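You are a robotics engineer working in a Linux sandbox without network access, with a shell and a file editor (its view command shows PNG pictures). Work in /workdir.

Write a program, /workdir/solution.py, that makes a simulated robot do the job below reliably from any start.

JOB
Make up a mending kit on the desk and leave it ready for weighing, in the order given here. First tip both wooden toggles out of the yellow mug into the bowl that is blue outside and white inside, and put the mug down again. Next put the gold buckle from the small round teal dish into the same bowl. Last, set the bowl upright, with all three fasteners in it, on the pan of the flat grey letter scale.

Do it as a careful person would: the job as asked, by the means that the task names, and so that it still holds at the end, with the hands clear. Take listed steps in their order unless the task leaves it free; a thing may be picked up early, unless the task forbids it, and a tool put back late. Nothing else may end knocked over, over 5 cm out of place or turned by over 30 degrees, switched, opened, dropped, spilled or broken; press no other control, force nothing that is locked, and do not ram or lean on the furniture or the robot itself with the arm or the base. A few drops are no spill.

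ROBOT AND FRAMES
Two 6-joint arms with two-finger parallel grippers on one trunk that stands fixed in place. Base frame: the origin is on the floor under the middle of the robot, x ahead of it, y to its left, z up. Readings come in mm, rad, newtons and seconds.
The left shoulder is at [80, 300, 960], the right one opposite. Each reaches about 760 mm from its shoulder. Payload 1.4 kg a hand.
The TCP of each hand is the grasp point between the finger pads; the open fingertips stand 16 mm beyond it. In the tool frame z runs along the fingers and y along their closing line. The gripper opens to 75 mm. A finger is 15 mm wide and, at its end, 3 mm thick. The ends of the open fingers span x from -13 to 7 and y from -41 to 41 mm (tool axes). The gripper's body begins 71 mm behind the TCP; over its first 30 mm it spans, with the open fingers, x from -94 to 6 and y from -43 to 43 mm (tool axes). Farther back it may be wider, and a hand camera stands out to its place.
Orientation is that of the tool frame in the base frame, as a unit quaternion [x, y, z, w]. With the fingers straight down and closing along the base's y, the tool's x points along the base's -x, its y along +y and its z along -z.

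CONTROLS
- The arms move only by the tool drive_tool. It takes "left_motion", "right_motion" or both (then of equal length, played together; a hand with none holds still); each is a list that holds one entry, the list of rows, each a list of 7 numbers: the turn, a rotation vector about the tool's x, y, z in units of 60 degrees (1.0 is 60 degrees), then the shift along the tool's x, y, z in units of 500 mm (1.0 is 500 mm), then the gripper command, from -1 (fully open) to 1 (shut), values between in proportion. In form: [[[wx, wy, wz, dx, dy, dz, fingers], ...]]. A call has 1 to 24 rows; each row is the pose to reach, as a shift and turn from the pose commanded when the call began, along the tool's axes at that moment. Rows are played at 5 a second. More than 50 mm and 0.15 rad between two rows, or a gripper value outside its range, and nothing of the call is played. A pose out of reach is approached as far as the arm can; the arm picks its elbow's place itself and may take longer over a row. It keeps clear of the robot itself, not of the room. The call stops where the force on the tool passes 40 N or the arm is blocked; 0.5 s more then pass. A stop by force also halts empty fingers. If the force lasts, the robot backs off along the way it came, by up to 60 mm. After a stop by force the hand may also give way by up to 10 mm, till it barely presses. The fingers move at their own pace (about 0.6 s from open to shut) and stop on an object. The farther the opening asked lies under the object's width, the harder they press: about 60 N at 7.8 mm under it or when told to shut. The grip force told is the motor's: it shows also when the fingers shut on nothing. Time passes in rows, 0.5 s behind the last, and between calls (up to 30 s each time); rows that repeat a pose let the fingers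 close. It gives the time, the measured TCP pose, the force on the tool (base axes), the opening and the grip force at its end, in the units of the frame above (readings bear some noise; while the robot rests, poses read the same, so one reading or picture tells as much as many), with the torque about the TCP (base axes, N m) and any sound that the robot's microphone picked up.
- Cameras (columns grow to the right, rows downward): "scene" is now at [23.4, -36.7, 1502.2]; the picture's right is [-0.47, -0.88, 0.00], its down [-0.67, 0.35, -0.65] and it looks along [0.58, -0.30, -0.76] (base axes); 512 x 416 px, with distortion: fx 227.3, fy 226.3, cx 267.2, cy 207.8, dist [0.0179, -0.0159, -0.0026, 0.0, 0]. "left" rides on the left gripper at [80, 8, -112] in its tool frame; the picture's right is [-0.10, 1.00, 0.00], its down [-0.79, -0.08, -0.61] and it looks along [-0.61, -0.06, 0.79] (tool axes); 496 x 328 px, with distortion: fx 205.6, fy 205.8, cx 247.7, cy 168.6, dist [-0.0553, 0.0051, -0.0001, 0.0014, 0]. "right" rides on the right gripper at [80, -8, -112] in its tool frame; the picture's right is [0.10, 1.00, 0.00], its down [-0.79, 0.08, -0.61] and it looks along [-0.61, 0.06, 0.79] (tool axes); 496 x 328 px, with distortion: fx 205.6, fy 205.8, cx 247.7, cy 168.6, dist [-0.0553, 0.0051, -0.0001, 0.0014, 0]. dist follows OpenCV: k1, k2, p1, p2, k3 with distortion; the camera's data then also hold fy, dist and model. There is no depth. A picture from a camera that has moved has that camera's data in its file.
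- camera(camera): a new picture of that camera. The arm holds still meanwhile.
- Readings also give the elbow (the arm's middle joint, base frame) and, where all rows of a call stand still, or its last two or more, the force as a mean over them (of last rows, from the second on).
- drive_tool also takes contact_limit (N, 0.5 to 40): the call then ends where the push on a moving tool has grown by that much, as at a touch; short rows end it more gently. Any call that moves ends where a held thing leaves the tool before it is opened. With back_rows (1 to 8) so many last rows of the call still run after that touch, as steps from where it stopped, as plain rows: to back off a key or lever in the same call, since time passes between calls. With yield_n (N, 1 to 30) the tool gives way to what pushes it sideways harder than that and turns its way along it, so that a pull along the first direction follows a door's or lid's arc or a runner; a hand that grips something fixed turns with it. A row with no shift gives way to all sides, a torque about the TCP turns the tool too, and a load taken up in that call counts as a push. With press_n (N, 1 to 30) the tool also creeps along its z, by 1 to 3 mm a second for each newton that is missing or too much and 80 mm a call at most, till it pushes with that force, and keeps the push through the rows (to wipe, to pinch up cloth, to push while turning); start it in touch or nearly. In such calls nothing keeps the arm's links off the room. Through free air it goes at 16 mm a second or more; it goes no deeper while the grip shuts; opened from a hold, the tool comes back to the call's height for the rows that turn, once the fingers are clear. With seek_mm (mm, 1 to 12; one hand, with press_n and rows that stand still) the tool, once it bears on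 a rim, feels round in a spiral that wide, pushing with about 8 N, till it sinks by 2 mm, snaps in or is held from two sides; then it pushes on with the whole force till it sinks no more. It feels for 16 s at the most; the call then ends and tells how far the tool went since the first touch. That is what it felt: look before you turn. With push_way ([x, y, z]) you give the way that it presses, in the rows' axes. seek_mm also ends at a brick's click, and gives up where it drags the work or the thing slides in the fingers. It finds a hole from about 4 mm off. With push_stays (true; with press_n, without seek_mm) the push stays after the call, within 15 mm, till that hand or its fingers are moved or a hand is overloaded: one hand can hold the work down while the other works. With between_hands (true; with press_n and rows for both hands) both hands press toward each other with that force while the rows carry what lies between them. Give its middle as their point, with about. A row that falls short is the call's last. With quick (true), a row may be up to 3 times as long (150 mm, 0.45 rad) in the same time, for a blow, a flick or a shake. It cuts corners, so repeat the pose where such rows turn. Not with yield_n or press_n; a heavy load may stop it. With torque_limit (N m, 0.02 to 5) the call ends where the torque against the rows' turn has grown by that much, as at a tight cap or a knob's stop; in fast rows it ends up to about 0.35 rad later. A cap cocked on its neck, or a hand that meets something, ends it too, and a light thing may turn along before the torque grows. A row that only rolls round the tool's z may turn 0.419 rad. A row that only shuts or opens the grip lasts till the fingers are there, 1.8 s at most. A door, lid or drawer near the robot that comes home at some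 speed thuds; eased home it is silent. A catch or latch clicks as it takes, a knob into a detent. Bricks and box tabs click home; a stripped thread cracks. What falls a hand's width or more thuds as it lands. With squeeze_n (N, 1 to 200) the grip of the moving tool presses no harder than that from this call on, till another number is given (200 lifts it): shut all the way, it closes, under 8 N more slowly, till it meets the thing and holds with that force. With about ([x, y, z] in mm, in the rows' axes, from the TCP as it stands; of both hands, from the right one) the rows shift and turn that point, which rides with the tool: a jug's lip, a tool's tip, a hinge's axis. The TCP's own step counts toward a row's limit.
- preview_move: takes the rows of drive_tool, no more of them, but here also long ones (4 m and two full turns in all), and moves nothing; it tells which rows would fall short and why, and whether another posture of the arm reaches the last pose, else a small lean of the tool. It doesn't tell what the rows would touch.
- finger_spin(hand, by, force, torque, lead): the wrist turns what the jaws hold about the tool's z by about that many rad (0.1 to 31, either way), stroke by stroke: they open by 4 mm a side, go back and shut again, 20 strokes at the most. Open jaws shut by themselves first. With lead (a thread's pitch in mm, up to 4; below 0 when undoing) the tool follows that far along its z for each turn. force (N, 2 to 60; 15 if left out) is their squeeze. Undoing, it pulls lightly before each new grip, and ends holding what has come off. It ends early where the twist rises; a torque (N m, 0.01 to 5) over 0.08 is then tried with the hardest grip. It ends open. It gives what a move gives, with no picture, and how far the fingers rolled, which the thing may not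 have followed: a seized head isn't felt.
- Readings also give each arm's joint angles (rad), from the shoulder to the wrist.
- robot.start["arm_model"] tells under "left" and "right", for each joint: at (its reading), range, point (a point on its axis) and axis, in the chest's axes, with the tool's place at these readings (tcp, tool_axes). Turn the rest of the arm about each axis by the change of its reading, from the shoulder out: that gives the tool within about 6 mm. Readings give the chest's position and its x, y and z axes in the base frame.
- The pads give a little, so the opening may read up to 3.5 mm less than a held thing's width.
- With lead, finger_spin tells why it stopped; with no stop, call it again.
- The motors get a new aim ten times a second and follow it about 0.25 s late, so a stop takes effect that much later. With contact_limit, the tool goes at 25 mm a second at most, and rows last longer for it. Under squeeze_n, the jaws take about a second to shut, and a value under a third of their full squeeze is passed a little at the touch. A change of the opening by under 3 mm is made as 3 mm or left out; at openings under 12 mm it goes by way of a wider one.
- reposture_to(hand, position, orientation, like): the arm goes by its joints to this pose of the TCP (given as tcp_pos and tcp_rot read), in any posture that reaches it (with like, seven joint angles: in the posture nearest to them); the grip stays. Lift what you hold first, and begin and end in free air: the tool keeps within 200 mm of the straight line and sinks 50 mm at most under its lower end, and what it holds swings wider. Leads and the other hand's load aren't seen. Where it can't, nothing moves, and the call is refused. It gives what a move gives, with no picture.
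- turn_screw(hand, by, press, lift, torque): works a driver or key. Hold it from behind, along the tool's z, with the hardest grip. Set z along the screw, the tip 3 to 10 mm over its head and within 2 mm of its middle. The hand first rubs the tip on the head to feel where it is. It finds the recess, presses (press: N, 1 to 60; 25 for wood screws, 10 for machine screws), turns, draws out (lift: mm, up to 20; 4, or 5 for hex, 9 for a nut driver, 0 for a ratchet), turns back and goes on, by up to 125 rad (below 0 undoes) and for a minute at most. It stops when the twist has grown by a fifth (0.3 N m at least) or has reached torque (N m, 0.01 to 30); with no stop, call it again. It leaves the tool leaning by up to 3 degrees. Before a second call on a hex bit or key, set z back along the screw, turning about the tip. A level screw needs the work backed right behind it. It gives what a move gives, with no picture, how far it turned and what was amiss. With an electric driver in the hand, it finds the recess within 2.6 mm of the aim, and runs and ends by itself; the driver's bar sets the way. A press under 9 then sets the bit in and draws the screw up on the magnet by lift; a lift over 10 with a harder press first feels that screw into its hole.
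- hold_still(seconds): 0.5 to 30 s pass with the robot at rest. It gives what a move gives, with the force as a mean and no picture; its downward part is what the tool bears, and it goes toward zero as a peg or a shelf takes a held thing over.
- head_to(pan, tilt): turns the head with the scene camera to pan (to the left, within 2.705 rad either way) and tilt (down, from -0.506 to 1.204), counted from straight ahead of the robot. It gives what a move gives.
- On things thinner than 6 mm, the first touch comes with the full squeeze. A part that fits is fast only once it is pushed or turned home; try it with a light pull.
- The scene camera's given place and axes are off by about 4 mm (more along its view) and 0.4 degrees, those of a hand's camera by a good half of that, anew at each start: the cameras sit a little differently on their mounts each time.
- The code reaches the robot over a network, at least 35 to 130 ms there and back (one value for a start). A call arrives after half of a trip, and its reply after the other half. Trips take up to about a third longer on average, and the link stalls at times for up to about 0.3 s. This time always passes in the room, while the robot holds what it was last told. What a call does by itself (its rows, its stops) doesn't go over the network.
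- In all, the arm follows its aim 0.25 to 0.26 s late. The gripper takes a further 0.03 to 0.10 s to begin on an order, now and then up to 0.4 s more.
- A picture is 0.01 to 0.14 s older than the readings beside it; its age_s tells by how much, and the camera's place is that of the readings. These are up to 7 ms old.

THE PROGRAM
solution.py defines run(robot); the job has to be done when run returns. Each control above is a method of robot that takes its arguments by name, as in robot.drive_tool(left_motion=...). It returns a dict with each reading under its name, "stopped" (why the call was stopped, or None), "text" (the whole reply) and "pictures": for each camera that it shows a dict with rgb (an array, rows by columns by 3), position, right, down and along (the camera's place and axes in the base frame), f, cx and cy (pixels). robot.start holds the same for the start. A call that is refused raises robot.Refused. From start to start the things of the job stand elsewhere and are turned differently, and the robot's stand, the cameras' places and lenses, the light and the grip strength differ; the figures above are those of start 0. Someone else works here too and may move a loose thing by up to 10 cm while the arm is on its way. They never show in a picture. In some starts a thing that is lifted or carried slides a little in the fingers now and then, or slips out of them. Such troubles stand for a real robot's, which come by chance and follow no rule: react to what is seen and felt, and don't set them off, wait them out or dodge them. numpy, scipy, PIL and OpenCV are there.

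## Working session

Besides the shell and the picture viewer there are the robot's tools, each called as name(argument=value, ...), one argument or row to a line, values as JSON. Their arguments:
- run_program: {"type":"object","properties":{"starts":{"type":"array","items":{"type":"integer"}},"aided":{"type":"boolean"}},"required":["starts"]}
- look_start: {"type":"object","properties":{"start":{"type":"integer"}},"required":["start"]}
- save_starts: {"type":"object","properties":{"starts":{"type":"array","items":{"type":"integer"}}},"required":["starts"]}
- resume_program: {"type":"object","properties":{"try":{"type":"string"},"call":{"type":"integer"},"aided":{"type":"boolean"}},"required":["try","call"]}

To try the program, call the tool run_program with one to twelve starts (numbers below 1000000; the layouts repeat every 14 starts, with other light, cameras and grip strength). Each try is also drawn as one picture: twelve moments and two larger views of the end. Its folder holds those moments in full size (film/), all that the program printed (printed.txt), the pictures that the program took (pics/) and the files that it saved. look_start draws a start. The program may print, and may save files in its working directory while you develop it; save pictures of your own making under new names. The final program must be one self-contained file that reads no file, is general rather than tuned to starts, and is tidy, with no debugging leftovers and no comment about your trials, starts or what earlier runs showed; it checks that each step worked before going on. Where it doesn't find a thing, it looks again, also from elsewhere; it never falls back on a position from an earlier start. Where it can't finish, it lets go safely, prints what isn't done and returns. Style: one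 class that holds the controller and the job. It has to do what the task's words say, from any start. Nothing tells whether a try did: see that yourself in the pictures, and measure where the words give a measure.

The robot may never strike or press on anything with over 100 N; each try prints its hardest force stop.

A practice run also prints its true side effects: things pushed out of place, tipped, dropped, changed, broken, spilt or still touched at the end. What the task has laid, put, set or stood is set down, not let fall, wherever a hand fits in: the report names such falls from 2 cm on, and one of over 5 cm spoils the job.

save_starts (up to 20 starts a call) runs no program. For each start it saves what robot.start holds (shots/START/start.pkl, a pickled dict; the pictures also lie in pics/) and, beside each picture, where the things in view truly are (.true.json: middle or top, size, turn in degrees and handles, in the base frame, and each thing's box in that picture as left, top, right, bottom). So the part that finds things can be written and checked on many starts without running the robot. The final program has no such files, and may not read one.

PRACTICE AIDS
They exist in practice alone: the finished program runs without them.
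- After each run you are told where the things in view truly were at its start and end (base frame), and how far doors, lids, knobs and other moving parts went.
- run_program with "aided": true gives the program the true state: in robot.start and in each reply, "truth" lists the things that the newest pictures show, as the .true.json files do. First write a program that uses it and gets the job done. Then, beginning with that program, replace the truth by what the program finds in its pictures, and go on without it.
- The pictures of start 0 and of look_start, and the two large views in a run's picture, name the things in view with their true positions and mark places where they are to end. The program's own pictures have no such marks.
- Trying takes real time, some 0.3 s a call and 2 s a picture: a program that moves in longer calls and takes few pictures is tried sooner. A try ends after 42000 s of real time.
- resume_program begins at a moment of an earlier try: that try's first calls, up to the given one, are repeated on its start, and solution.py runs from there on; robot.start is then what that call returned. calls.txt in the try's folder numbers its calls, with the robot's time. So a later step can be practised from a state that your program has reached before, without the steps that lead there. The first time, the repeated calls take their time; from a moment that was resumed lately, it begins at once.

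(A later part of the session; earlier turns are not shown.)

```bash
cd /workdir && cat src/c_see.py
```

```text
    # ------------------------------------------------------------------ seeing

    def camera_pose(self, view, estimate=None):
        error = (self.estimate if estimate is None else estimate)[SLOTS[view['name']]]
        if view['name'] == 'scene':
            return view['given'] @ nudged(error)
        return tool_at(view['name'], view['joints'] + error) @ view['mount']

    def pixels(self, view, points):
        return project(view, self.camera_pose(view), points)

    def take_view(self, name):
        """A new picture, with its colours and with the pixels that the robot leaves free."""
        view = dict(self.robot.camera(camera=name)['pictures'][name], name=name)
        view.update(colour_layers(view['rgb']))
        axes = np.stack([view['right'], view['down'], view['along']], 1)
        view['given'] = pose_from(Rotation.from_matrix(axes), view['position'])
        if name != 'scene':
            view['joints'] = self.read_joints(name)
            view['mount'] = np.linalg.solve(self.read_tool(name), view['given'])
        view['free'] = np.ones(view['light'].shape, np.float32)
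        for hand in HANDS:
            for part in self.robot_parts(hand, own=hand == name):
                if carried(np.linalg.inv(view['given']), part)[:, 2].min() > 5:
                    paint(view['free'], self.pixels(view, part), 0)
        view['open'] = view['free'].copy()
        for hand in HANDS:
            if self.held[hand]:
                self.cover(view, view['free'], self.held[hand][0], self.held_pose(hand))
        return view

    def robot_parts(self, hand, own):
        """Convex clouds of points round an arm's parts; only the gripper for its own camera."""
        *frames, tool = arm_frames(hand, self.joints(hand))
        inner, spare = self.width(hand) / 2, 2 if own else 8
        finger = np.array([(x, inner + y, z) for x, z, thick in
                           ((7 + spare, 16 + spare, 4), (-13 - spare, 16 + spare, 4),
                            (6 + spare, -52, 20), (6 + spare, -75, 20), (-94 - spare, -68, 20))
                           for y in (-spare, thick + spare)])
        body = np.stack(combinations((8, -96), (-48, 48), (-62, -101)), 1)
        parts = [carried(tool, part) for part in (finger, finger * (1, -1, 1), body)]
        if own:
            return parts
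        ball = np.vstack([ring(1, 0, 12), ring(0.7, 0.7, 8), ring(0.7, -0.7, 8), [(0, 0, 1)]])
        shoulder, elbow, wrist, swing = (frame[:3, 3] for frame in frames[1:5])
        palm, lens = carried(tool, np.array([(-44, 0, -100), HAND_CAMERA]))
        fore = carried(frames[2], np.array([(-60., 0, 0)]))[0]
        rods = ((shoulder, elbow, 55), (elbow, fore, 62), (fore, wrist, 45), (wrist, swing, 48),
                (swing, palm, 46), (palm, lens, 24))
        return parts + [np.vstack([a + radius * ball, b + radius * ball]) for a, b, radius in rods]

    def holder(self, name):
        return next((hand for hand, load in self.held.items() if load and load[0] == name), None)

    def held_pose(self, hand):
        return self.tool(hand) @ self.held[hand][1]

    def grasp(self, hand):
        """The tool's pose in the frame of the thing that it holds."""
        return np.linalg.inv(self.held[hand][1])

    def cover(self, view, mask, name, pose):
        """Strike from a mask what a thing hides."""
        points = outline(name)
        points = carried(pose, points + 0.1 * (points - points.mean(0)))
        paint(mask, self.pixels(view, points), 0)

    def from_above(self, view, layers, middle, height, half, step):
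        """Layers of a picture, resampled on a level square; and the places of its cells."""
        x, y = stencil(half, step)
        places = np.stack([middle[0] + x, middle[1] + y, np.full(x.shape, height)], -1)
        pixels = self.pixels(view, places)
        return [sample(layer, pixels) for layer in layers], places

    def search_area(self, name, everywhere):
        """Middle and radius of the area in which a thing is looked for."""
        if everywhere or name not in self.things:
            return np.array([450., 0.]), 620.
        return self.things[name][:2, 3], 150.

    def guesses(self, view, name, everywhere):
        """Places where a round thing may stand: where it was, and where its colours show."""
        radius, height = RIMS[name]
        foot = DESK
        if name in self.things:
            foot = min(self.things[name][2, 3], self.ground(self.things[name]))
            yield np.r_[self.things[name][:2, 3], foot]
        inner = view[INNER_COLOURS[name]]
        outer = view['wood'] if name == 'dish' else 1 - inner
        middle, reach = self.search_area(name, everywhere)
        (inner, outer, yellow, free), places = self.from_above(
            view, (inner, outer, view['yellow'], view['free']), middle, foot + height,
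            reach + 100, 4)
        distance = np.hypot(*stencil(1.6 * radius, 4)) / radius
        score = (share(inner, free, (distance > 0.45) & (distance < 0.88))
                 * share(outer, free, (distance > 1.1) & (distance < 1.3)))
        if name == 'mug':
            score *= ramp(share(yellow, free, (distance > 1) & (distance < 1.6)), 0.01, 0.07)
        score[np.linalg.norm(places[..., :2] - middle, axis=-1) > reach] = 0
        for _ in range(4):
            place = places[peak(score)]
            if score.max() > 0.3 and elevation(view['given'][:3, 3] - place) > rad(22):
                yield place - (0, 0, height)
            score[np.linalg.norm(places - place, axis=-1) < radius] = 0

    def edges_beside(self, view, colour, pixels, reach):
        """For each pixel of a closed line round a colour, the edge beside it: its pixel, its
        normal, whether there is one, and whether one could have been seen."""
        along = np.roll(pixels, -1, 0) - np.roll(pixels, 1, 0)
        normals = along[:, ::-1] * (1, -1) / (np.linalg.norm(along, axis=1)[:, None] + 1e-9)
        normals *= np.sign(((pixels - pixels.mean(0)) * normals).sum())
        steps = np.arange(-reach - 2.5, reach + 2.6, 0.5)
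        lines = pixels[:, None] + steps[:, None] * normals[:, None]
        rgb, light, blue, inside, free = (sample(view[layer], lines)
                                          for layer in ('smooth', 'light', 'blue', colour, 'free'))
        slope = np.linalg.norm(rgb[:, 6:-4] - rgb[:, 4:-6], axis=2)
        free = np.minimum(free[:, :-10], free[:, 10:]) > 0.99
        goes_on = np.minimum(inside[:, 8:-2], inside[:, 10:])
        if colour in ('plain', 'navy'):
            strength = light if colour == 'plain' else 2 * blue - light
            goes_on *= ramp(strength[:, 10:] - strength[:, :-10], -0.6, -0.15)
        fitting = slope * free * inside[:, 1:-9] * (1 - goes_on)
        row, best = np.arange(len(pixels)), np.clip(fitting.argmax(1), 1, slope.shape[1] - 2)
        before, top, after = (slope[row, best + i] for i in (-1, 0, 1))
        between = (before - after) / np.minimum(2 * (before - 2 * top + after), -1e-6)
        edges = pixels + (steps[5:-5][best] + np.clip(between, -1, 1) / 2)[:, None] * normals
        found = (fitting[row, best] > 5) & (fitting.argmax(1) == best)
        return edges, normals, found, free[:, free.shape[1] // 2]

    def fit_lines(self, view, colours, expected, start, covariance, active):
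        """Adjust a Gaussian estimate till the closed lines that it expects lie on edges.

        expected maps the estimate to one array of pixels for each line. The estimate ends with
        one spare number for each line, by which it may appear too wide. Gives the new estimate,
        its covariance, and the share of each line that the picture bears out.
        """
        values, known = start.copy(), np.linalg.inv(covariance)
        nudges = np.eye(len(start))[active] * 1e-4
        size = expected(start).std(1).max()
        for reach in np.minimum((28, 16, 8, 4, 3), max(0.8 * size, 6)):
            edges, normals, found, visible = map(np.array, zip(*(
                self.edges_beside(view, colour, pixels, reach)
                for colour, pixels in zip(colours, expected(values)))))
            if found.sum() < 12:
                return start, covariance, np.zeros(len(colours))

            def misses(guess):
                return ((expected(guess) - edges) * normals).sum(-1) + guess[-len(colours):, None]

            for _ in range(3):
                miss = misses(values)[found]
                slopes = np.stack([misses(values + nudge)[found] - miss for nudge in nudges]) / 1e-4
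                weighted = slopes / (1 + (miss * 5 / reach) ** 2) / max(reach / 6, 1) ** 2
                information, pull = known.copy(), known @ (values - start)
                information[np.ix_(active, active)] += weighted @ slopes.T
                pull[active] += weighted @ miss
                values = values - np.linalg.solve(information, pull)
        hits = (found & (np.abs(misses(values)) < 1.2)).sum(1)
        likely = (values - start) @ known @ (values - start) < 70
        return values, np.linalg.inv(information), likely * hits / np.maximum(visible.sum(1), 34)

    def look(self, camera, everywhere=False):
        """Take a picture and bring the things' places and the camera's error up to date.
        The view's 'seen' names the things that it shows."""
        view = self.take_view(camera)
        if camera != 'scene':
            change = np.linalg.norm(view['joints'] - self.looked_from[camera])
            drift = OFFSET_SPREAD * (0.15 + 0.3 * min(change, 1))
            self.covariance[SLOTS[camera], SLOTS[camera]] += drift ** 2
            self.looked_from[camera] = view['joints']
        standing = [name for name in RIMS if not self.holder(name)]
        standing.sort(key=lambda name: np.linalg.norm(
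            self.estimate[SLOTS[name]] - view['given'][:2, 3]) / RIMS[name][0])
        view['seen'] = {name for name in standing if any(
            self.measure(view, name, guess) for guess in self.guesses(view, name, everywhere))}
        for name in self.things.keys() & standing:
            way = self.estimate[SLOTS[name]] - self.things[name][:2, 3]
            self.things[name] = shift(*way, 0) @ self.things[name]
        if camera == 'scene' and self.find_scale(view, everywhere):
            view['seen'].add('scale')
        if 'dish' in self.things and self.buckle_in_dish is not None:
            self.things['buckle'] = self.things['dish'] @ self.buckle_in_dish
        return view

    def shows(self, view, name):
        if name == 'buckle':
            return view['name'] != 'scene' and self.find_buckle(view)
        return name in view['seen'] or name == 'mug' and self.find_fallen_mug(view)

    def part_in_view(self, view, points):
        return sample(view['free'], self.pixels(view, points)[None]).mean()

    def hides(self, view, name):
        """Whether the robot and its load hide most of a thing's place."""
        around = carried(self.things[name], ring(*RIMS.get(name, (90., 0.))))
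        return self.part_in_view(view, around) < 0.55

    def measure(self, view, name, guess):
        """Fit a round thing near a guessed place. If the picture bears it out, take it into
        the estimate, either as standing where it was or as having been moved."""
        lines = lines_of(name, self.camera_pose(view)[:3, 3] - guess)
        if not lines:
            return False
        size, points = len(self.estimate), np.array(list(lines.values()))
        fresh = size + np.arange(2)
        start = np.r_[self.estimate, guess[:2], np.zeros(len(lines))]
        covariance = np.diag(np.r_[np.zeros(size), 30., 30., [0.4] * len(lines)] ** 2)
        covariance[:size, :size] = self.covariance

        def expected(values):
            return project(view, self.camera_pose(view, values), points + (*values[fresh], guess[2]))

        active = np.r_[SLOTS[view['name']], size:len(start)]
        values, covariance, shown = self.fit_lines(view, lines, expected, start, covariance, active)
        gap = np.eye(len(values))[fresh] - np.eye(len(values))[SLOTS[name]]
        weight = np.linalg.inv(gap @ covariance @ gap.T + 2. * np.eye(2))
        nearby = name in self.things and np.linalg.norm(gap @ values) < 25
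        unmoved = name in self.things and gap @ values @ weight @ gap @ values < 14
        if shown.max() < (0.55 if nearby and unmoved else 0.7):
            return False
        place = shift(*values[fresh], guess[2])
        camera = np.linalg.solve(place, self.camera_pose(view, values))
        if name == 'bowl' and not (nearby or self.looks_like_bowl(view, camera)):
            return False
        if name == 'mug':
            matches = self.mug_matches(view, camera)
            view['mugness'] = matches.max()
            if matches.max() < (0.35 if nearby else 0.55):
                return False
            trust = 1. if 'plain' in lines else 0.1
            kept = 1 - trust * (0.3 if nearby else 1)
            self.handle_signs = trust * matches + kept * self.handle_signs
            place = self.mug_place = place @ turn(2, YAWS[self.handle_signs.argmax()])
        if unmoved:
            gain = covariance @ gap.T @ weight
            values, covariance = values - gain @ gap @ values, covariance - gain @ gap @ covariance
        keep = np.arange(size)
        keep[SLOTS[name]] = fresh
        self.estimate = values[keep]
        self.covariance = (covariance + covariance.T)[np.ix_(keep, keep)] / 2
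        self.things[name] = place
        return True

    def note_place(self, name, pose, doubt):
        """Record where a round thing should be now, give or take so many mm."""
        slot = SLOTS[name]
        self.things[name] = shift(*pose[:3, 3]) @ turn(2, bearing_of(pose[:, 0]))
        self.estimate[slot] = pose[:2, 3]
        self.covariance[slot, :] = self.covariance[:, slot] = 0
        self.covariance[slot, slot] = doubt ** 2
        if name == 'mug':
            self.handle_signs = 0.3 / doubt * np.cos(YAWS - bearing_of(pose[:, 0]))

    def looks_like_bowl(self, view, camera):
        """Whether a rim, seen from a camera pose in its own frame, is darker or bluer just
        outside than inside."""
        toward = turn(2, bearing_of(camera[:, 3]) + rad(np.arange(-60, 61, 5)))
        near, far = (project(view, camera, carried(toward, np.array(points))) for points in (
            [(74., 0, 63), (72, 0, 57), (70, 0, 51)], [(-70., 0, 58), (-64, 0, 44)]))
        colours = [sample(view['smooth'], pixels)[sample(view['free'], pixels) > 0.99]
                   for pixels in (near, far)]
        if min(map(len, colours)) < 8:
            return False
        red, green, blue = np.log((np.median(colours[0], 0) + 6) / (np.median(colours[1], 0) + 6))
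        view['bowlcol'] = blue - red, green
        return blue - red > 0.1 or green < -0.25

    def mug_matches(self, view, camera, yaws=YAWS):
        """For each yaw, the overlap of the picture's colours with those of a mug so turned, seen
        from a camera pose in the unturned mug's frame. Its mouth is plain, its base is not."""
        around = project(view, camera, np.vstack([ring(90, -20), ring(90, MUG_HEIGHT + 20)]))
        near, body, end = np.zeros((3, *view['yellow'].shape), np.float32)
        level = np.clip(camera[2, 3], 0, MUG_HEIGHT)
        paint(near, around, 1)
        paint(body, project(view, camera, wall_line('mug', camera[:3, 3])), 1)
        paint(end, project(view, camera, ring(RIMS['mug'][0], level)), float(level != camera[2, 3]))
        left, top, width, height = cv2.boundingRect(near.astype(np.uint8))
        yellow, plain, free, near, body, end = (
            image[top:top + height, left:left + width]
            for image in (view['yellow'], view['plain'], view['free'], near, body, end))
        mouth, plain = (end * free).sum() * (level > 0), (plain * end * free).sum()
        bar = np.array([(x, y, z) for x, z in ((4, 0), (-4, 0), (0, 4), (0, -4)) for y in (-7, 7)])
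        knots = np.insert(HANDLE, 1, 0, axis=1)[:, None] + bar
        pieces = np.concatenate([knots[1:], knots[:-1]], axis=1)
        matches = []
        for handle in project(view, camera, carried(turn(2, yaws)[:, None], pieces)) - (left, top):
            shape = body.copy()
            for piece in handle:
                paint(shape, piece, 1)
            shape *= (1 - end) * free
            both = (shape * yellow).sum() + min(mouth, plain)
            either = shape.sum() + (yellow * near * free).sum() + mouth + plain - both
            matches.append(both / (either + 1))
        return np.array(matches)

    def find_fallen_mug(self, view):
        """Look for the mug lying on the desk or propped up, where most yellow shows."""
        middle, reach = self.search_area('mug', everywhere=True)
        (yellow, free), places = self.from_above(
            view, (view['yellow'], view['free']), middle, DESK + MUG_RADIUS, reach, 4)
        score = share(yellow, free, np.hypot(*stencil(50, 4)) < 50)
        if self.mug_place is None or score.max() < 0.4:
            return False
        camera, (x, y, _) = self.camera_pose(view), places[peak(score)]
        steps = np.eye(6, 5, -1) * (15, 15, 0.3, -0.2, 0)

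        def misfit(values):
            pose = fallen_pose(*values)
            return 0.05 * pose[2, 2] - self.mug_matches(view, np.linalg.solve(pose, camera), [0])[0]

        guesses = np.transpose(combinations(x, y, rad(np.arange(0, 360, 30)), rad([55, 90]), (-1, 1)))
        for kept in (48, 10, 3):
            guesses = [minimize(misfit, guess, method='Nelder-Mead',
                                options={'initial_simplex': guess + steps, 'maxfev': 50}).x
                       for guess in sorted(guesses, key=misfit)[:kept]]
        best = min(guesses, key=misfit)
        pose = fallen_pose(*best)
        view['fallen'] = [(round(misfit(s), 2), s[:2].round(), np.degrees(wrapped(s[2:])).round()) for s in sorted(guesses, key=misfit)]
        view['part'] = self.part_in_view(view, carried(pose, outline('mug')))
        if misfit(best) > -0.75 or self.part_in_view(view, carried(pose, outline('mug'))) < 0.55:
            return False
        self.note_place('mug', pose, 10.)
        self.things['mug'] = pose
        return True

    def gauge(self, hand):
        """Measure how a held vessel sits in the fingers, if the hand's camera can tell."""
        name, in_tool = self.held[hand]
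        if name not in WALLS:
            return
        view = self.take_view(hand)
        view['free'] = view['open']
        guesses = [shift(*-sunk * self.tool(hand)[2, :3]) @ in_tool for sunk in (0, 12, 24)]
        for _ in range(2):
            guesses, shown = zip(*(self.fit_in_tool(view, name, guess) for guess in guesses))
        if max(shown) > 0.5:
            self.held[hand] = name, guesses[np.argmax(shown)]

    def fit_in_tool(self, view, name, guess):
        lines = lines_of(name, np.linalg.solve(guess, view['mount'])[:3, 3])
        points = carried(guess, np.array(list(lines.values())))
        spread = np.r_[8., 3, 8, 0.1, 0.25, 0.1, [0.4] * len(lines)]

        def expected(values):
            return project(view, view['mount'], carried(nudged(values[:6]), points))

        values, _, shown = self.fit_lines(view, lines, expected, 0 * spread, np.diag(spread ** 2),
                                          np.arange(len(spread)))
        return nudged(values[:6]) @ guess, shown.mean()

    def beside_vessels(self, view):
        """The pixels that the robot, the mug and the bowl leave free."""
        free = view['free'].copy()
        for name in ('mug', 'bowl'):
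            if name in self.things and not self.holder(name):
                self.cover(view, free, name, self.things[name])
        return free

    def find_scale(self, view, everywhere):
        """Look for the grey slab on the wood. Its pose's x points away from its display."""
        free, known = self.beside_vessels(view), self.things.get('scale')
        (middle, reach), yaws = self.search_area('scale', everywhere), rad(np.arange(0, 180, 10))
        for step in (8., 3.):
            (grey, wood, seen), places = self.from_above(
                view, (view['plain'], view['wood'], free), middle, DESK + SCALE_HEIGHT * 0.7,
                reach + 160, step)
            scores = []
            for yaw in yaws:
                out = beyond(SCALE_SIZE, *stencil(170, step, yaw))
                score = (share(grey, seen, (out < 0) & (out > -22))
                         * share(wood, seen, (out > 4) & (out < 26)))
                score[np.linalg.norm(places[..., :2] - middle[:2], axis=-1) > reach] = 0
                scores.append((score.max(), places[peak(score)], yaw))
            likeness, middle, yaw = max(scores, key=lambda entry: entry[0])
            reach, yaws = 20, yaw + rad(np.arange(-8, 9, 2))
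        view['scale'] = likeness
        unmoved = known is not None and np.linalg.norm(known[:2, 3] - middle[:2]) < 20
        if likeness < (0.58 if unmoved else 0.7):
            return False
        scale = shift(*middle[:2], DESK + SCALE_HEIGHT) @ turn(2, yaw)
        evidence = [self.panel_contrast(view, free, scale @ turn(2, way)) for way in (0, np.pi)]
        if known is not None:
            evidence[int(known[:3, 0] @ scale[:3, 0] < 0)] += 0.08
        self.things['scale'] = scale @ turn(2, np.pi * np.argmax(evidence))
        return True

    def panel_contrast(self, view, free, scale):
        """How uneven the scale's top is where this pose would put its display and button."""
        x, y = np.mgrid[-97:-76:2, -64:34:2]
        pixels = self.pixels(view, carried(scale, np.stack([x, y, 0 * x], -1).astype(float)))
        light, seen = sample(view['light'], pixels), sample(free, pixels) > 0.99
        if seen.mean() < 0.5:
            return 0.06
        return float(np.std(light[seen]))

    def find_buckle(self, view):
        """Look for the buckle in the dish and, failing that, round its last place."""
        last, dish = self.things['buckle'], self.things['dish']
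        areas = [(dish[:3, 3] + (0, 0, DISH_FLOOR), 42)] * ('dish' in view['seen'])
        for middle, half in areas + [((*last[:2, 3], self.ground(last)), 150)]:
            pose = self.match_buckle(view, middle, half)
            if pose is not None:
                pose = self.things['buckle'] = pose @ turn(2, np.pi * (pose[:, 0] @ last[:, 0] < 0))
                in_dish = middle[2] == dish[2, 3] + DISH_FLOOR
                self.buckle_in_dish = np.linalg.solve(dish, pose) if in_dish else None
                return True
        return False

    def ground(self, pose):
        """The height of the desk or the scale under a pose."""
        over_scale = 'scale' in self.things and np.all(
            np.abs(np.linalg.solve(self.things['scale'], pose)[:2, 3]) < np.array(SCALE_SIZE) / 2)
        return DESK + SCALE_HEIGHT * over_scale

    def match_buckle(self, view, middle, half):
        """The pose of the gold frame lying level with a point, x along its length, or None."""
        free, foot, yaws = self.beside_vessels(view), middle[2], rad(np.arange(0, 180, 9))
        for step in (1.3, 0.7):
            (gold, seen), places = self.from_above(
                view, (view['gold'], free), middle, foot + 3, half + 25, step)
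            seen, scores = (seen > 0.99).astype(np.float32), []
            for yaw in yaws:
                along, across = stencil(25, step, yaw)
                out = beyond(BUCKLE_SIZE, along, across)
                bars, area = (out < 0) & ((out > -2.8) | (np.abs(along) < 1.3)), out < 5
                bars = cv2.GaussianBlur(bars.astype(np.float32), (0, 0), 1 / step)
                mean, square = (share(gold ** power, seen, area, 1e-3) for power in (1, 2))
                spread = np.sqrt(np.maximum(square - mean ** 2, 0) + 0.04 ** 2)
                score = (share(gold, seen, bars, 1e-3) - mean) / spread
                score *= share(seen, np.ones_like(seen), area) > 0.7
                score *= np.linalg.norm(places[..., :2] - middle[:2], axis=-1) < half
                scores.append((score.max() * bars[area].mean() / bars[area].std(),
                               places[peak(score)], yaw))
            likeness, middle, yaw = max(scores, key=lambda entry: entry[0])
            half, yaws = 4, yaw + rad(np.arange(-8, 9, 2))
        view['buckle'] = likeness
        return shift(*middle[:2], foot) @ turn(2, yaw) if likeness > 0.5 else None

    def bowl_contents(self, view):
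        """How many toggles show in the bowl, and whether the buckle does, by their colours."""
        bowl, (radius, height) = self.things['bowl'], RIMS['bowl']
        inside = np.zeros_like(view['free'])
        paint(inside, self.pixels(view, carried(bowl, ring(radius - 5, height))), 1)
        (red, blue, inside), places = self.from_above(
            view, (view['red'], view['blue'], inside * view['free']), bowl[:2, 3],
            bowl[2, 3] + BOWL_FLOOR + 8, 60, 1)
        inside = (inside > 0.99) & (np.linalg.norm(places[..., :2] - bowl[:2, 3], axis=-1) < 60)
        if not inside.any():
            return 0, False
        red, blue = (layer[inside] - np.median(layer[inside]) for layer in (red, blue))
        golden = (-blue - 1.2 * red > 0.09) & (blue < -0.18)
        brown = (red > max(0.55 * red.max(), 0.12)) & ~golden
        view['areas'] = int(brown.sum()), int(golden.sum())
        return round(brown.sum() / TOGGLE_AREA), golden.sum() > 0.2 * BUCKLE_AREA
```

```bash
cd /workdir && cat src/d_plan.py
```

```text
    # ------------------------------------------------------------------ room to move

    def margin(self, hand, joints, load):
        """How far true joint angles, and the commands for them, stay within the limits."""
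        read = joints - self.offsets(hand)
        both = np.stack([read, read - self.sag(hand, read, load)])
        room = np.minimum(both - JOINT_LOW, JOINT_HIGH - both) * (1, 1, 0.4, 1, 1, 1)
        return room.min(axis=(0, -1))

    def distance(self, points, names):
        """How far points are from the robot's body and from the things named."""
        gaps = [corner_distance(points[..., 0] - PLATE_FRONT, points[..., 2] - PLATE_TOP)]
        gaps += [corner_distance(np.linalg.norm(points[..., :2] - base[:2], axis=-1) - BASE_RADIUS,
                                 points[..., 2] - BASE_TOP) for base in ARM_BASE.values()]
        if 'desk' in names:
            gaps.append(points[..., 2] - DESK - 5)
        for name in names & self.things.keys():
            x, y, z = np.moveaxis(carried(np.linalg.inv(self.things[name]), points), -1, 0)
            if name == 'scale':
                gaps.append(corner_distance(beyond(SCALE_SIZE, x, y), z))
            if name == 'mug':
                z = np.maximum(z, MUG_HEIGHT - z)
                gaps.append(corner_distance(np.maximum(np.abs(x - 56) - 20, np.abs(y) - 8), z - 84))
            if name in RIMS:
                gaps.append(corner_distance(np.hypot(x, y) - RIMS[name][0] - 1, z - RIMS[name][1]))
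        return np.min(gaps, axis=0)

    def clearance(self, hand, joints, load, touching=()):
        """The least gap round an arm and its load. The things named may be touched by the
        load, and by fingers that hold no vessel."""
        *frames, tool = arm_frames(hand, joints)
        elbow, wrist = frames[2][..., None, :3, 3], frames[3][..., None, :3, 3]
        opening = 20 if load else WORK_OPENING if touching else FULL_OPENING
        finger = FINGER_BALLS + (0, opening / 2, 0, 0)
        balls, ends = HAND_BALLS, np.vstack([finger, finger * (1, -1, 1, 1)])
        names = {'desk', 'scale', *RIMS}
        if load:
            names.discard(load[0])
            if load[0] in WALLS:
                balls, ends = np.vstack([balls, ends]), ends[:0]
            ends = np.vstack([ends, np.insert(carried(load[1], outline(load[0])), 3, 0, axis=1)])
        body = np.concatenate([carried(tool, balls[:, :3]), wrist, (elbow + wrist) / 2], -2)
        radii, sizes, ends = np.r_[balls[:, 3], 42, 45], ends[:, 3], carried(tool, ends[:, :3])
        *frames, tool = arm_frames(other_than(hand), self.resting(other_than(hand)))
        others = np.vstack([carried(tool, np.array([(0, 0, -20), (-44, 0, -110), HAND_CAMERA])),
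                            frames[3][:3, 3], frames[2][:3, 3]])
        apart = np.linalg.norm(body[..., None, :] - others, axis=-1) - (65, 90, 45, 70, 80)
        return np.min([(self.distance(body, names) - radii).min(-1),
                       (body[..., 2] - DESK - LITTER - radii).min(-1),
                       (self.distance(ends, names - set(touching)) - sizes).min(-1),
                       (apart.min(-1) - radii).min(-1)], axis=0)

    def strain(self, hand, tools, load=None, touching=()):
        """A cost for each row of tool poses: nought with room to spare, or up to IMPOSSIBLE."""
        joints = joints_for(hand, tools)
        margin = self.margin(hand, joints, load).min(1)
        gap = np.zeros_like(margin)
        gap[margin > 0] = self.clearance(hand, joints[margin > 0], load, touching).min(1)
        return 3 * ramp(margin, rad(9), 0) ** 2 + 3 * ramp(gap, 25, 0) ** 2 + IMPOSSIBLE * (gap < 2)

    def route(self, hand, goal, land=True):
        """True joint angles from here to a tool pose, lifted just over what lies between."""
        load, start = self.held[hand], self.aimed_tool(hand)
        ends = joints_for(hand, np.array([start, goal]))
        count = int(max(np.linalg.norm(goal[:3, 3] - start[:3, 3]) / (18 if load else 28),
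                        np.abs(ends[1] - ends[0]).max() / 0.09)) + 2
        tools = tool_at(hand, np.linspace(*ends, count))
        tools[:, 2, 3] = np.linspace(start[2, 3], goal[2, 3], count)
        if load and load[0] == 'bowl':
            level = Rotation.from_rotvec(np.cross((tools @ load[1])[:, :3, 2], (0, 0, 1)))
            tools[1:-1, :3, :3] = (level.as_matrix() @ tools[:, :3, :3])[1:-1]
        lifts = np.arange(0, 141, 5.)
        joints = np.clip(joints_for(hand, shift(0, 0, lifts[:, None]) @ tools),
                         JOINT_LOW + self.offsets(hand), JOINT_HIGH + self.offsets(hand))
        needed = np.minimum(self.clearance(hand, joints, load), 18).argmax(0)
        apart = np.abs(np.arange(count) - np.arange(count)[:, None])
        levels = (needed - 4 * np.maximum(apart - 1, 0)).max(1)
        return np.vstack([joints[levels[0]:0:-3, 0][::-1], joints[levels, np.arange(count)],
                          *([joints[levels[-1]:0:-3, -1], ends[1]] if land else [])])

    # ------------------------------------------------------------------ plans
    # A plan is a cost and a row of tool poses: the first in free air, the last at the work.

    def plan_view(self, hand, point, slope, side):
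        """The camera looks down on a point at some slope, from some angle beside the arm."""
        aside, lean, steep, reach = combinations(
            rad(np.arange(-60, 61, 15)), rad(np.arange(0, 51, 10)), rad(np.arange(30, 71, 8)),
            (170., 210., 260., 320.))
        tools = (shift(*point) @ turn(2, bearing_of(point - ARM_BASE[hand]) + aside)
                 @ turn(1, steep) @ shift(-reach, 0, 0) @ turn(1, -steep)
                 @ fingers_down(0, lean) @ shift(*-HAND_CAMERA))[:, None]
        return cheapest(self.strain(hand, tools) + ((rad(68) - steep - lean) / rad(12)) ** 2
                        + ((steep - slope) / rad(15)) ** 2 + ((aside - side) / rad(35)) ** 2
                        + ((reach - 200) / 100) ** 2, tools)

    def plan_handle(self, hand):
        """A grasp of the mug's handle from which the mug can be tipped out. The hand comes from
        behind or, where it cannot reach that far, from above."""
        grasps = handle_grasp(rad([46, 52]))
        tipping = np.array([self.plan_tipping(hand, grasp)[0] for grasp in grasps])
        tools = self.things['mug'] @ np.vstack([way_in(grasps), way_in(grasps, 18, 38)])
        return cheapest(self.strain(hand, tools, None, ['mug']) + 0.3 * twist(hand, tools)
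                        + np.r_[tipping, tipping + 1], tools)

    def plan_rim(self, hand):
        """A grasp of the mug's rim from which the mug can be stood with its handle in reach."""
        angle, side, lean = combinations(rad(np.arange(60, 301, 12)), (-1, 1), rad([15, 30, 42, 50]))
        grasps = turn(2, angle) @ rim_grasp(side, lean)
        tools = self.things['mug'] @ way_in(grasps)
        cost = self.strain(hand, tools, None, ['mug']) + 0.3 * twist(hand, tools) + 2 * lean ** 2
        liking, spots = self.spots_for(hand, 'mug', by_rim=True)
        for i in np.flatnonzero(cost < IMPOSSIBLE):
            cost[i] += min(liking + self.strain(hand, way_down(spots @ grasps[i], LIFT),
                                                ('mug', np.linalg.inv(grasps[i])), ['desk']))
        return cheapest(cost, tools)

    def plan_tipping(self, hand, grasp):
        """Tipping the mug over the bowl, as far as the wrist allows, toward whichever bearing."""
        bearing, lip, rise, short = combinations(
            rad(np.arange(0, 360, 10)), rad(np.arange(150, 211, 15)), (0, 17, 34), rad([0, 5, 10]))
        ways = np.array([bearing, lip, rise, LAST_TILT - short])[..., None]
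        tools = tipping_poses(self.things['bowl'], *ways) @ grasp
        load = 'mug', np.linalg.inv(grasp)
        joints = joints_for(hand, tools[:, ::3])
        standing = joints_for(hand, self.things['mug'] @ grasp)
        halfway = tool_at(hand, (joints[:, 0] + standing) / 2) @ load[1]
        way = np.linalg.norm((tools[:, 0] @ load[1] - self.things['mug'])[:, :2, 3], axis=1)
        return cheapest(self.strain(hand, tools[:, ::3], load, ['bowl'])
                        + rise / 25 + way / 140 + short / rad(2.5)
                        + 0.3 * np.linalg.norm(joints[:, 0] - standing, axis=1)
                        + 0.3 * (np.diff(joints, axis=1) ** 2).sum((1, 2))
                        + IMPOSSIBLE * (halfway[:, 2, 2] < np.cos(FIRST_TILT)), tools)

    def plan_buckle(self, hand):
        """A pinch of the buckle, best by its long sides, the fingertips on what it lies on.
        The farther the hand leans back here, the more upright it can carry the buckle."""
        quarter, lean, x, y = combinations(np.arange(4), rad(np.arange(-20, 36, 5)), (0, -4, 4),
                                           (0, -3, 3))
        tips = self.things['buckle'] @ turn(2, quarter * np.pi / 2) @ shift(x, y, 0)
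        tools = way_in(tips @ shift(0, 0, 5 * np.abs(np.sin(lean))) @ fingers_down(0, lean)
                       @ shift(3 - 5 * ramp(lean, 0, rad(20)), 0, -FINGER_TIP))
        cost = (0.3 * twist(hand, tools) + 0.4 * (quarter % 2) + 6 * (lean + rad(20))
                + np.hypot(x, y) / 10 + self.plan_laying(hand)[0])
        under = ['desk', 'scale']
        if self.buckle_in_dish is not None:
            under.append('dish')
            along, across = np.abs(np.linalg.solve(tips, self.things['dish'][None])[:, :2, 3]).T
            half = np.where(quarter % 2, *BUCKLE_SIZE) / 2 + PINCH_ROOM + 3
            cost += np.maximum(np.hypot(along + 10, across + half) + 4 - DISH_FLOOR_RADIUS, 0) / 2
        return cheapest(cost + self.strain(hand, tools, None, under), tools)

    def plan_upending(self, hand):
        """The pinched buckle is turned on end, low and near its place, so that its weight
        pulls it along the fingertips and not off them."""
        here, bowl = self.held_pose(hand)[:3, 3], self.things['bowl'][:3, 3]
        aside, lean, rise, part = combinations(rad(np.arange(-90, 91, 15)), rad([35, 45, 55, 65]),
                                               (20., 35., 50., 70.), (0, 0.15, 0.3))
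        spots = here + (bowl - here) * (1, 1, 0) * part[:, None]
        tools = (shift(0, 0, rise) @ shift(*spots.T)
                 @ fingers_down(bearing_of(spots - ARM_BASE[hand]) + aside, lean)
                 @ shift(0, 0, -FINGER_TIP))[:, None]
        effort = np.abs(joints_for(hand, tools[:, 0]) - self.joints(hand)).max(1)
        return cheapest(self.strain(hand, tools, self.held[hand]) + effort + 4 * np.cos(lean)
                        + rise / 50 + part + 0.2 * twist(hand, tools), tools)

    def plan_laying(self, hand):
        """From beside the bowl, the buckle goes over the rim on end and down to the floor."""
        bowl = self.things['bowl'][:3, 3]
        aside, side, first, less, last = (choice[:, None] for choice in combinations(
            rad(np.arange(-90, 91, 15)), rad(np.arange(-60, 61, 20)), rad([42, 52, 62, 70]),
            rad([10, 18]), rad([28, 38])))
        out, ahead, heights = np.array(LAYING).T
        side_bearing = bearing_of(self.things['buckle'][:3, 3] - bowl) + side
        leans = np.hstack([first, first - less / 3, first - less, last])
        tools = (shift(out * np.cos(side_bearing), out * np.sin(side_bearing), heights)
                 @ shift(*bowl) @ turn(2, bearing_of(bowl - ARM_BASE[hand]) + aside)
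                 @ shift(ahead, 0, 0) @ fingers_down(0, leans) @ shift(0, 0, -FINGER_TIP))
        liking = 2 * np.cos(leans).sum(1) + (0.3 * aside ** 2 + side ** 2)[:, 0]
        return cheapest(self.strain(hand, tools, None, ['bowl', 'desk']) + liking, tools)

    def plan_bowl(self, hand):
        """A grasp of the bowl's wall from which the bowl can be stood on the pan."""
        plans = []
        for side, lean in zip(*combinations((-1, 1), rad([0, 15, 30, 45, 53]))):
            grasp = bowl_grasp(side, lean)
            tools = way_in(self.things['bowl'] @ turn(2, rad(np.arange(0, 360, 7.5))) @ grasp)
            cost, tools = cheapest(self.strain(hand, tools, None, ['bowl'])
                                   + 0.3 * twist(hand, tools) + 2 * lean ** 2, tools)
            plans.append((cost + self.plan_weighing(hand, grasp, tools[-1])[0], tools))
        return cheapest(*zip(*plans))

    def plan_weighing(self, hand, grasp, start):
        """The bowl comes down on the pan's middle, or a little nearer if that is beyond reach."""
        pan = self.pan()
        yaw, short = combinations(rad(np.arange(0, 360, 7.5)), np.arange(0, 31, 6.))
        tools = way_down(shift(*pan) @ turn(2, bearing_of(ARM_BASE[hand] - pan)) @ shift(short, 0, 0)
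                         @ turn(2, yaw) @ grasp, 22)
        effort = np.linalg.norm(joints_for(hand, tools[:, 0]) - joints_for(hand, start), axis=1)
        return cheapest(self.strain(hand, tools, ('bowl', np.linalg.inv(grasp)), ['scale', 'desk'])
                        + 0.5 * effort + (short / 13) ** 2, tools)

    def plan_return(self, hand):
        """A held thing goes back to where it stood; not quite level, if room is lacking."""
        name, grasp = self.held[hand][0], self.grasp(hand)
        by_rim = name == 'mug' and abs(bearing_of(grasp[:, 3])) > rad(30)
        liking, spots = self.spots_for(hand, name, by_rim)
        spot, cant = combinations(np.arange(len(spots)), rad(np.arange(-16, 17, 8)))
        tools = spots[spot] @ grasp @ turn(1, cant)
        lowest = carried(tools @ self.held[hand][1], outline(name))[..., 2].min(1)
        tools = way_down(shift(0, 0, spots[0, 2, 3] - lowest) @ tools, LIFT)
        under = ['desk', 'scale'] + ['dish'] * (name == 'buckle')
        return cheapest(self.strain(hand, tools, self.held[hand], under) + liking[spot]
                        + (cant / rad(7)) ** 2, tools)

    def spots_for(self, hand, name, by_rim):
        """Costs and poses for setting a thing down near its place. A mug that is held by its
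        rim is to stand so that its handle can be taken, even if it turns out a little askew."""
        x, y, yaw = combinations(*[np.arange(-30, 31, 15.)] * 2, wrapped(YAWS[::4]))
        place = self.things[name] if upright(self.things[name]) else self.mug_place
        spots, handle = shift(x, y, 0) @ place @ turn(2, yaw), handle_grasp(rad(52))
        cost = np.hypot(x, y) / 12 + np.abs(yaw)
        for askew in rad([-10, 0, 10]) if by_rim else ():
            tools = way_in(spots @ turn(2, askew) @ handle)
            strain = self.strain(hand, tools, (name, np.linalg.inv(handle)), ['desk', 'scale'])
            cost += np.minimum(strain, 4) + 0.6 * twist(hand, tools)
        return cost, spots

    def spot_aside(self, plan):
        """The cost and pose of the spot for the bowl that best makes room for a plan. It lies
        toward the other things, so that it is on the desk."""
        bowl = self.things['bowl']
        others = [self.things[name] - bowl for name in self.things.keys() - {'bowl', 'buckle'}]
        bearing, way = combinations([bearing_of((a + b)[:, 3]) for i, a in enumerate(others)
                                     for b in others[i:]], (40, 75))
        spots = shift(way * np.cos(bearing), way * np.sin(bearing), 0) @ bowl
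        gap = self.distance(carried(spots, outline('bowl')), {'mug', 'dish', 'scale'}).min(1)
        cost = way / 40 + IMPOSSIBLE * (gap < 8)
        for i in np.flatnonzero(cost < IMPOSSIBLE):
            self.things['bowl'] = spots[i]
            cost[i] += self.least_cost(plan)
        self.things['bowl'] = bowl
        return cheapest(cost, spots)

    def least_cost(self, plan):
        return min(plan(hand)[0] for hand in HANDS)

    def pan(self):
        return (self.things['scale'] @ shift(PAN_SHIFT, 0, 0))[:3, 3]
```

```bash
cd /workdir && cat src/e_job.py
```

```text
    # ------------------------------------------------------------------ handling

    def swung(self, hand, toward, most):
        """An arm's first joint angles, with only its base turned toward some others."""
        joints = self.home[hand] + self.offsets(hand)
        joints[0] += np.clip(toward[0] - joints[0], -most, most)
        return joints

    def resting(self, hand):
        """The joint angles at which an arm waits, or will wait once it is parked."""
        return self.swung(hand, self.joints(hand), rad(7))

    def gate(self, hand, toward):
        """The pose through which a hand comes and goes, clear of whatever it waits beside."""
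        return tool_at(hand, self.swung(hand, toward, rad(22)))

    def park(self, hand):
        """Take an arm back, the way that it came, to near its first place."""
        if hand in self.at_work:
            self.opening[hand] = FULL_OPENING
            for goal in self.gate(hand, self.joints(hand)), tool_at(hand, self.resting(hand)):
                self.follow(hand, self.route(hand, goal, land=False))
            self.at_work.remove(hand)

    def unfold(self, hand):
        """Move a hand straight outward if its camera is close to the arm's base."""
        tool, base = self.aimed_tool(hand), self.aim[hand][0]
        room = np.linalg.norm((carried(tool, HAND_CAMERA[None])[0] - ARM_BASE[hand])[:2])
        if room < BASE_RADIUS + 45:
            way = BASE_RADIUS + 75 - room
            self.slide(hand, shift(way * np.cos(base), way * np.sin(base), 0) @ tool, step=30)
            self.home[hand] = self.aim[hand]

    def travel(self, hand, goal):
        """Take a hand to a tool pose, and the other one out of its way."""
        self.park(other_than(hand))
        if hand not in self.at_work:
            self.at_work.add(hand)
            self.unfold(hand)
            gate = self.gate(hand, joints_for(hand, goal))
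            self.follow(hand, self.route(hand, gate, land=False), pause=0)
        self.follow(hand, self.route(hand, goal))

    def choose(self, plan):
        """The hand that suits a plan best, with a liking for the one that is at work."""
        return min(HANDS, key=lambda hand: (plan(hand)[0] + self.mishaps[hand]
                                            - 1.5 * (hand in self.at_work)))

    def require(self, *names):
        for name in names:
            if name not in self.things:
                raise RuntimeError(f'the {name} was not found')

    def not_shown(self, camera, names):
        view = self.look(camera, everywhere=True)
        return {name for name in names if not self.shows(view, name)}

    def survey(self):
        """Find the things; where one does not show, look from elsewhere."""
        pan, tilt = self.reading['head pan, tilt']
        missing = self.not_shown('scene', {'scale', *RIMS})
        for hand in HANDS:
            if missing & RIMS.keys():
                missing = self.not_shown(hand, missing)
        for turned in (0.5, -0.5, 1.1, -1.1):
            if missing:
                self.reading = self.robot.head_to(pan=float(np.clip(pan + turned, -2.7, 2.7)),
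                                                  tilt=0.9)
                missing = self.not_shown('scene', missing)
        if abs(self.reading['head pan, tilt'][0] - pan) > 0.1:
            self.reading = self.robot.head_to(pan=float(pan), tilt=float(tilt))
        for hand in HANDS:
            if missing:
                self.travel(hand, shift(0, 0, 60) @ self.gate(hand, [pan]))
                missing = self.not_shown(hand, self.not_shown('scene', missing))
                self.park(hand)

    def middle(self, name):
        return (self.things[name] @ shift(0, 0, 0.6 * RIMS.get(name, (0, 0))[1]))[:3, 3]

    def inspect(self, name, hand=None, slope=rad(42), side=0.):
        """A hand camera's view of a thing from close by, following it if it has been moved."""
        for further in (0, 0, 0.7, -0.7):
            point = self.middle(name)

            def plan(hand):
                return self.plan_view(hand, point, slope, side + further)

            looker = hand if hand and plan(hand)[0] < IMPOSSIBLE else self.choose(plan)
            cost, tools = plan(looker)
            if cost >= IMPOSSIBLE:
                break
            self.opening[looker] = FULL_OPENING
            self.travel(looker, tools[0])
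            view = self.look(looker)
            if not self.shows(view, name):
                self.look('scene')
            elif np.linalg.norm(self.middle(name) - point) < 45:
                return view
        raise RuntimeError(f'the {name} does not show from close by')

    def sighted(self, hand, name):
        """Look for a thing and correct its place. One that a load is to go to may be hidden
        under that load, as long as it shows nowhere else."""
        scene = self.look('scene')
        if self.held[hand] and (self.shows(scene, name) or self.hides(scene, name)):
            return True
        return self.shows(self.look(hand), name) or self.shows(scene, name)

    def close_in(self, hand, name, plan):
        """Go to a plan's first pose, till the thing is seen to lie as planned. Gives its poses."""
        for _ in range(4):
            cost, tools = plan(hand)
            if cost >= IMPOSSIBLE:
                raise RuntimeError(f'the {hand} hand cannot get at the {name}')
            planned_for, load = self.things[name], self.held[hand]
            self.travel(hand, tools[0])
            if np.linalg.norm(self.lag(hand)) > 24:
                raise RuntimeError(f'something holds the {hand} arm back')
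            self.settle(hand)
            if not self.sighted(hand, name):
                raise RuntimeError(f'the {name} is lost from sight')
            corrected = self.things[name] @ np.linalg.inv(planned_for) @ tools
            if load:
                self.gauge(hand)
                corrected = corrected @ load[1] @ np.linalg.inv(self.held[hand][1])
            change = np.linalg.solve(tools[-1], corrected[-1])
            if np.linalg.norm(change[:3, 3]) < 12 and np.linalg.norm(rotation_vector(change)) < 0.1:
                self.slide(hand, corrected[0])
                return corrected
        raise RuntimeError(f'the {name} does not stay in its place')

    def approach(self, name, plan):
        """Look at a thing from close by and bring the hand that suits the plan before it.
        Gives that hand and the pose of its grasp."""
        for _ in range(3):
            hand = self.choose(plan)
            tool = plan(hand)[1][-1]
            side = bearing_of(tool[:, 2] - tool[:, 0]) - bearing_of(tool[:3, 3] - ARM_BASE[hand])
            self.inspect(name, hand, side=np.clip(wrapped(side) / 2, -0.5, 0.5))
            if self.choose(plan) != hand:
                hand = other_than(hand)
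                self.inspect(name, hand)
            inspected, self.opening[hand] = self.things[name], FULL_OPENING
            tools = self.close_in(hand, name, plan)
            if np.linalg.norm((self.things[name] - inspected)[:3, 3]) < 25:
                return hand, tools[-1]
        raise RuntimeError(f'the {name} does not stay in its place')

    def make_room(self, plan):
        """Shift the bowl, if that makes a plan possible."""
        cost, spot = self.spot_aside(plan)
        if cost < IMPOSSIBLE:
            hand = self.pick_up('bowl', self.plan_bowl)
            self.note_place('bowl', spot, 6.)
            self.put_back(hand)

    def pick_up(self, name, plan):
        """Grasp a thing and lift it a little. Gives the hand that holds it."""
        if name != 'bowl' and self.least_cost(plan) >= IMPOSSIBLE:
            self.make_room(plan)
        hand, tool = self.approach(name, plan)
        tool = self.reach_in(hand, name, tool)
        self.fingers(hand, 0)
        self.held[hand] = name, np.linalg.solve(tool, self.things[name])
        self.check_hold(hand)
        grasp, width = self.grasp(hand), self.width(hand)
        self.slide(hand, shift(0, 0, LIFT) @ tool, step=6)
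        self.check_hold(hand)
        self.gauge(hand)
        slid = np.linalg.solve(grasp, self.grasp(hand))[:3, 3]
        narrowed = name == 'buckle' and self.width(hand) < width - 3
        if narrowed or np.linalg.norm(slid) > 11 and slid[2] < 0:
            raise RuntimeError(f'the {name} has slid in the fingers')
        self.settle(hand, 7)
        return hand

    def reach_in(self, hand, name, tool):
        """Bring the open fingers round a thing. Gives the pose of the grasp, corrected."""
        grasp = np.linalg.solve(self.things[name], tool)
        if name == 'buckle':
            return self.straddle(hand, tool, np.abs(grasp[:2, 1]) @ BUCKLE_SIZE)
        self.fingers(hand, WORK_OPENING, pause=2)
        self.slide(hand, tool, step=8)
        self.settle(hand)
        if name == 'mug' and name in self.look(hand)['seen']:
            if np.linalg.norm((self.things[name] @ grasp - tool)[:3, 3]) > 14:
                raise RuntimeError('the mug is not between the fingers')
            tool = self.things[name] @ grasp
            self.slide(hand, tool)
            self.settle(hand)
        return tool

    def straddle(self, hand, tool, width):
        """Stand the fingertips close beside a flat thing of some width, on what it lies on."""
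        self.fingers(hand, width + 2 * PINCH_ROOM, pause=2)
        self.slide(hand, shift(0, 0, 7) @ tool, step=8)
        self.settle(hand)
        self.touch_down(hand)
        self.fingers(hand, width + PINCH_ROOM, pause=2)
        self.touch_down(hand)
        return shift(0, 0, (self.tool(hand) - tool)[2, 3]) @ tool

    def holds(self, hand):
        return SHUT < self.width(hand) < WIDEST_GRIPS[self.held[hand][0]]

    def check_hold(self, hand):
        if not self.holds(hand):
            raise RuntimeError(f'the {hand} hand has no hold of the {self.held[hand][0]}')

    def set_down(self, hand, tool):
        """Lower a held thing till it stands, let it take its own weight, let go and back off."""
        self.slide(hand, shift(0, 0, -4) @ tool, step=5)
        self.check_hold(hand)
        name, place = self.held[hand][0], self.held_pose(hand)
        self.held[hand], self.trim[hand] = None, np.zeros(6)
        self.follow(hand, [self.joints(hand)])
        if name in RIMS:
            place[2, 3] = self.ground(place)
            self.note_place(name, place, 6.)
        self.withdraw(hand)

    def withdraw(self, hand, opening=WORK_OPENING):
        """Open the fingers, gently at first, unless they are shut on nothing. Draw them back
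        or, where that lacks room, upward."""
        if self.width(hand) > SHUT:
            self.fingers(hand, min(self.width(hand) + 10, opening))
            self.fingers(hand, opening, pause=2)
        ways = np.array([way_in(self.aimed_tool(hand))[:1], way_down(self.aimed_tool(hand), 45)[:1]])
        cost = self.strain(hand, ways, None, ['desk', 'scale', *RIMS]) + (0, 4)
        self.slide(hand, *cheapest(np.minimum(cost, IMPOSSIBLE), ways)[1], step=10)

    def put_back(self, hand):
        above, tool = self.plan_return(hand)[1]
        if np.linalg.norm((tool - self.tool(hand))[:3, 3]) > 40:
            self.travel(hand, above)
            self.settle(hand, 4)
            self.gauge(hand)
            above, tool = self.plan_return(hand)[1]
            self.slide(hand, above)
        self.set_down(hand, tool)

    def let_go(self):
        """After trouble: set down what is still held, free the fingers, and clear the view."""
        for hand in list(self.at_work):
            if self.held[hand]:
                self.fingers(hand, 0)
            if self.held[hand] and self.holds(hand):
                self.put_back(hand)
            else:
                if self.held[hand]:
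                    self.note_loss(hand)
                self.withdraw(hand, self.opening[hand] or WORK_OPENING)
            self.park(hand)
            self.anchor(hand)

    def note_loss(self, hand):
        """A thing has left the fingers: it is to be looked for under them."""
        name, pose = self.held[hand][0], self.held_pose(hand)
        self.held[hand] = None
        pose[2, 3] = self.ground(pose)
        if name == 'buckle':
            self.things[name], self.buckle_in_dish = shift(*pose[:3, 3]), None
        else:
            self.note_place(name, pose, 30.)

    # ------------------------------------------------------------------ the job

    def tip_toggles(self):
        self.require('mug', 'bowl')
        if not upright(self.things['mug']) or self.least_cost(self.plan_handle) >= IMPOSSIBLE:
            self.put_back(self.pick_up('mug', self.plan_rim))
        hand = self.pick_up('mug', self.plan_handle)
        self.slide(hand, shift(0, 0, RIMS['bowl'][1] + 10 - LIFT) @ self.aimed_tool(hand), pause=0)
        tools = self.close_in(hand, 'bowl', lambda hand: self.plan_tipping(hand, self.grasp(hand)))
        joints = joints_for(hand, tools)
        self.follow(hand, joints, pause=5)
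        self.follow(hand, joints[::-2])
        self.put_back(hand)

    def right_mug(self):
        if not upright(self.things['mug']):
            self.put_back(self.pick_up('mug', self.plan_rim))

    def lay_buckle(self):
        self.require('dish', 'bowl')
        hand = self.pick_up('buckle', self.plan_buckle)
        cost, tools = self.plan_upending(hand)
        if cost < IMPOSSIBLE:
            self.travel(hand, tools[0])
        self.slide(hand, *self.close_in(hand, 'bowl', self.plan_laying)[1:], step=22, pause=0)
        self.check_hold(hand)
        self.held[hand] = None
        self.withdraw(hand, self.width(hand) + 14)

    def weigh_bowl(self):
        self.require('bowl', 'scale')
        hand = self.pick_up('bowl', self.plan_bowl)
        tools = self.close_in(
            hand, 'scale', lambda hand: self.plan_weighing(hand, self.grasp(hand), self.tool(hand)))
        self.set_down(hand, tools[-1])

    def look_into_bowl(self, buckle):
        """Whether the buckle, or else both toggles, show in the bowl from one of three sides."""
        self.require('bowl')
        for side in (0., 0.8, -0.8):
            view = self.inspect('bowl', slope=rad(62), side=side)
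            toggles, gold = self.bowl_contents(view)
            if gold if buckle else toggles >= 2:
                return True
        return False

    def toggles_are_in(self):
        return self.look_into_bowl(buckle=False)

    def mug_stands(self):
        if not self.shows(self.look('scene'), 'mug'):
            self.inspect('mug')
        return upright(self.things['mug'])

    def buckle_is_in(self):
        return self.look_into_bowl(buckle=True)

    def bowl_is_on_pan(self):
        self.require('bowl', 'scale')
        self.inspect('bowl', slope=rad(50))
        self.look('scene')
        off = self.things['bowl'][:3, 3] - self.pan()
        return abs(off[2]) < 5 and np.linalg.norm(off) < 36

    def achieve(self, step, is_done):
        """Do a step till it is seen to be done, some times at the most."""
        troubled, self.mishaps = False, dict.fromkeys(HANDS, 0)
        for _ in range(6):
            try:
                if troubled:
                    self.let_go()
                    self.survey()
                    if is_done():
                        return True
                step()
                if is_done():
                    return True
                troubled = False
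            except (RuntimeError, self.robot.Refused) as trouble:
                print(f'Trouble: {trouble}')
                troubled = True
                for hand in self.at_work:
                    self.mishaps[hand] += 1
        return False

    def run(self):
        steps = [('tip both toggles into the bowl', self.tip_toggles, self.toggles_are_in),
                 ('stand the mug on the desk', self.right_mug, self.mug_stands),
                 ('put the buckle into the bowl', self.lay_buckle, self.buckle_is_in),
                 ('set the bowl on the scale', self.weigh_bowl, self.bowl_is_on_pan)]
        self.survey()
        while steps and self.achieve(*steps[0][1:]):
            steps.pop(0)
        if not steps:
            print('The mending kit stands on the scale.')
            return
        try:
            self.let_go()
        except (RuntimeError, self.robot.Refused) as trouble:
            print(f'Trouble: {trouble}')
        print('Not done: ' + '; '.join(step[0] for step in steps))


def run(robot):
    MendingKit(robot).run()
```

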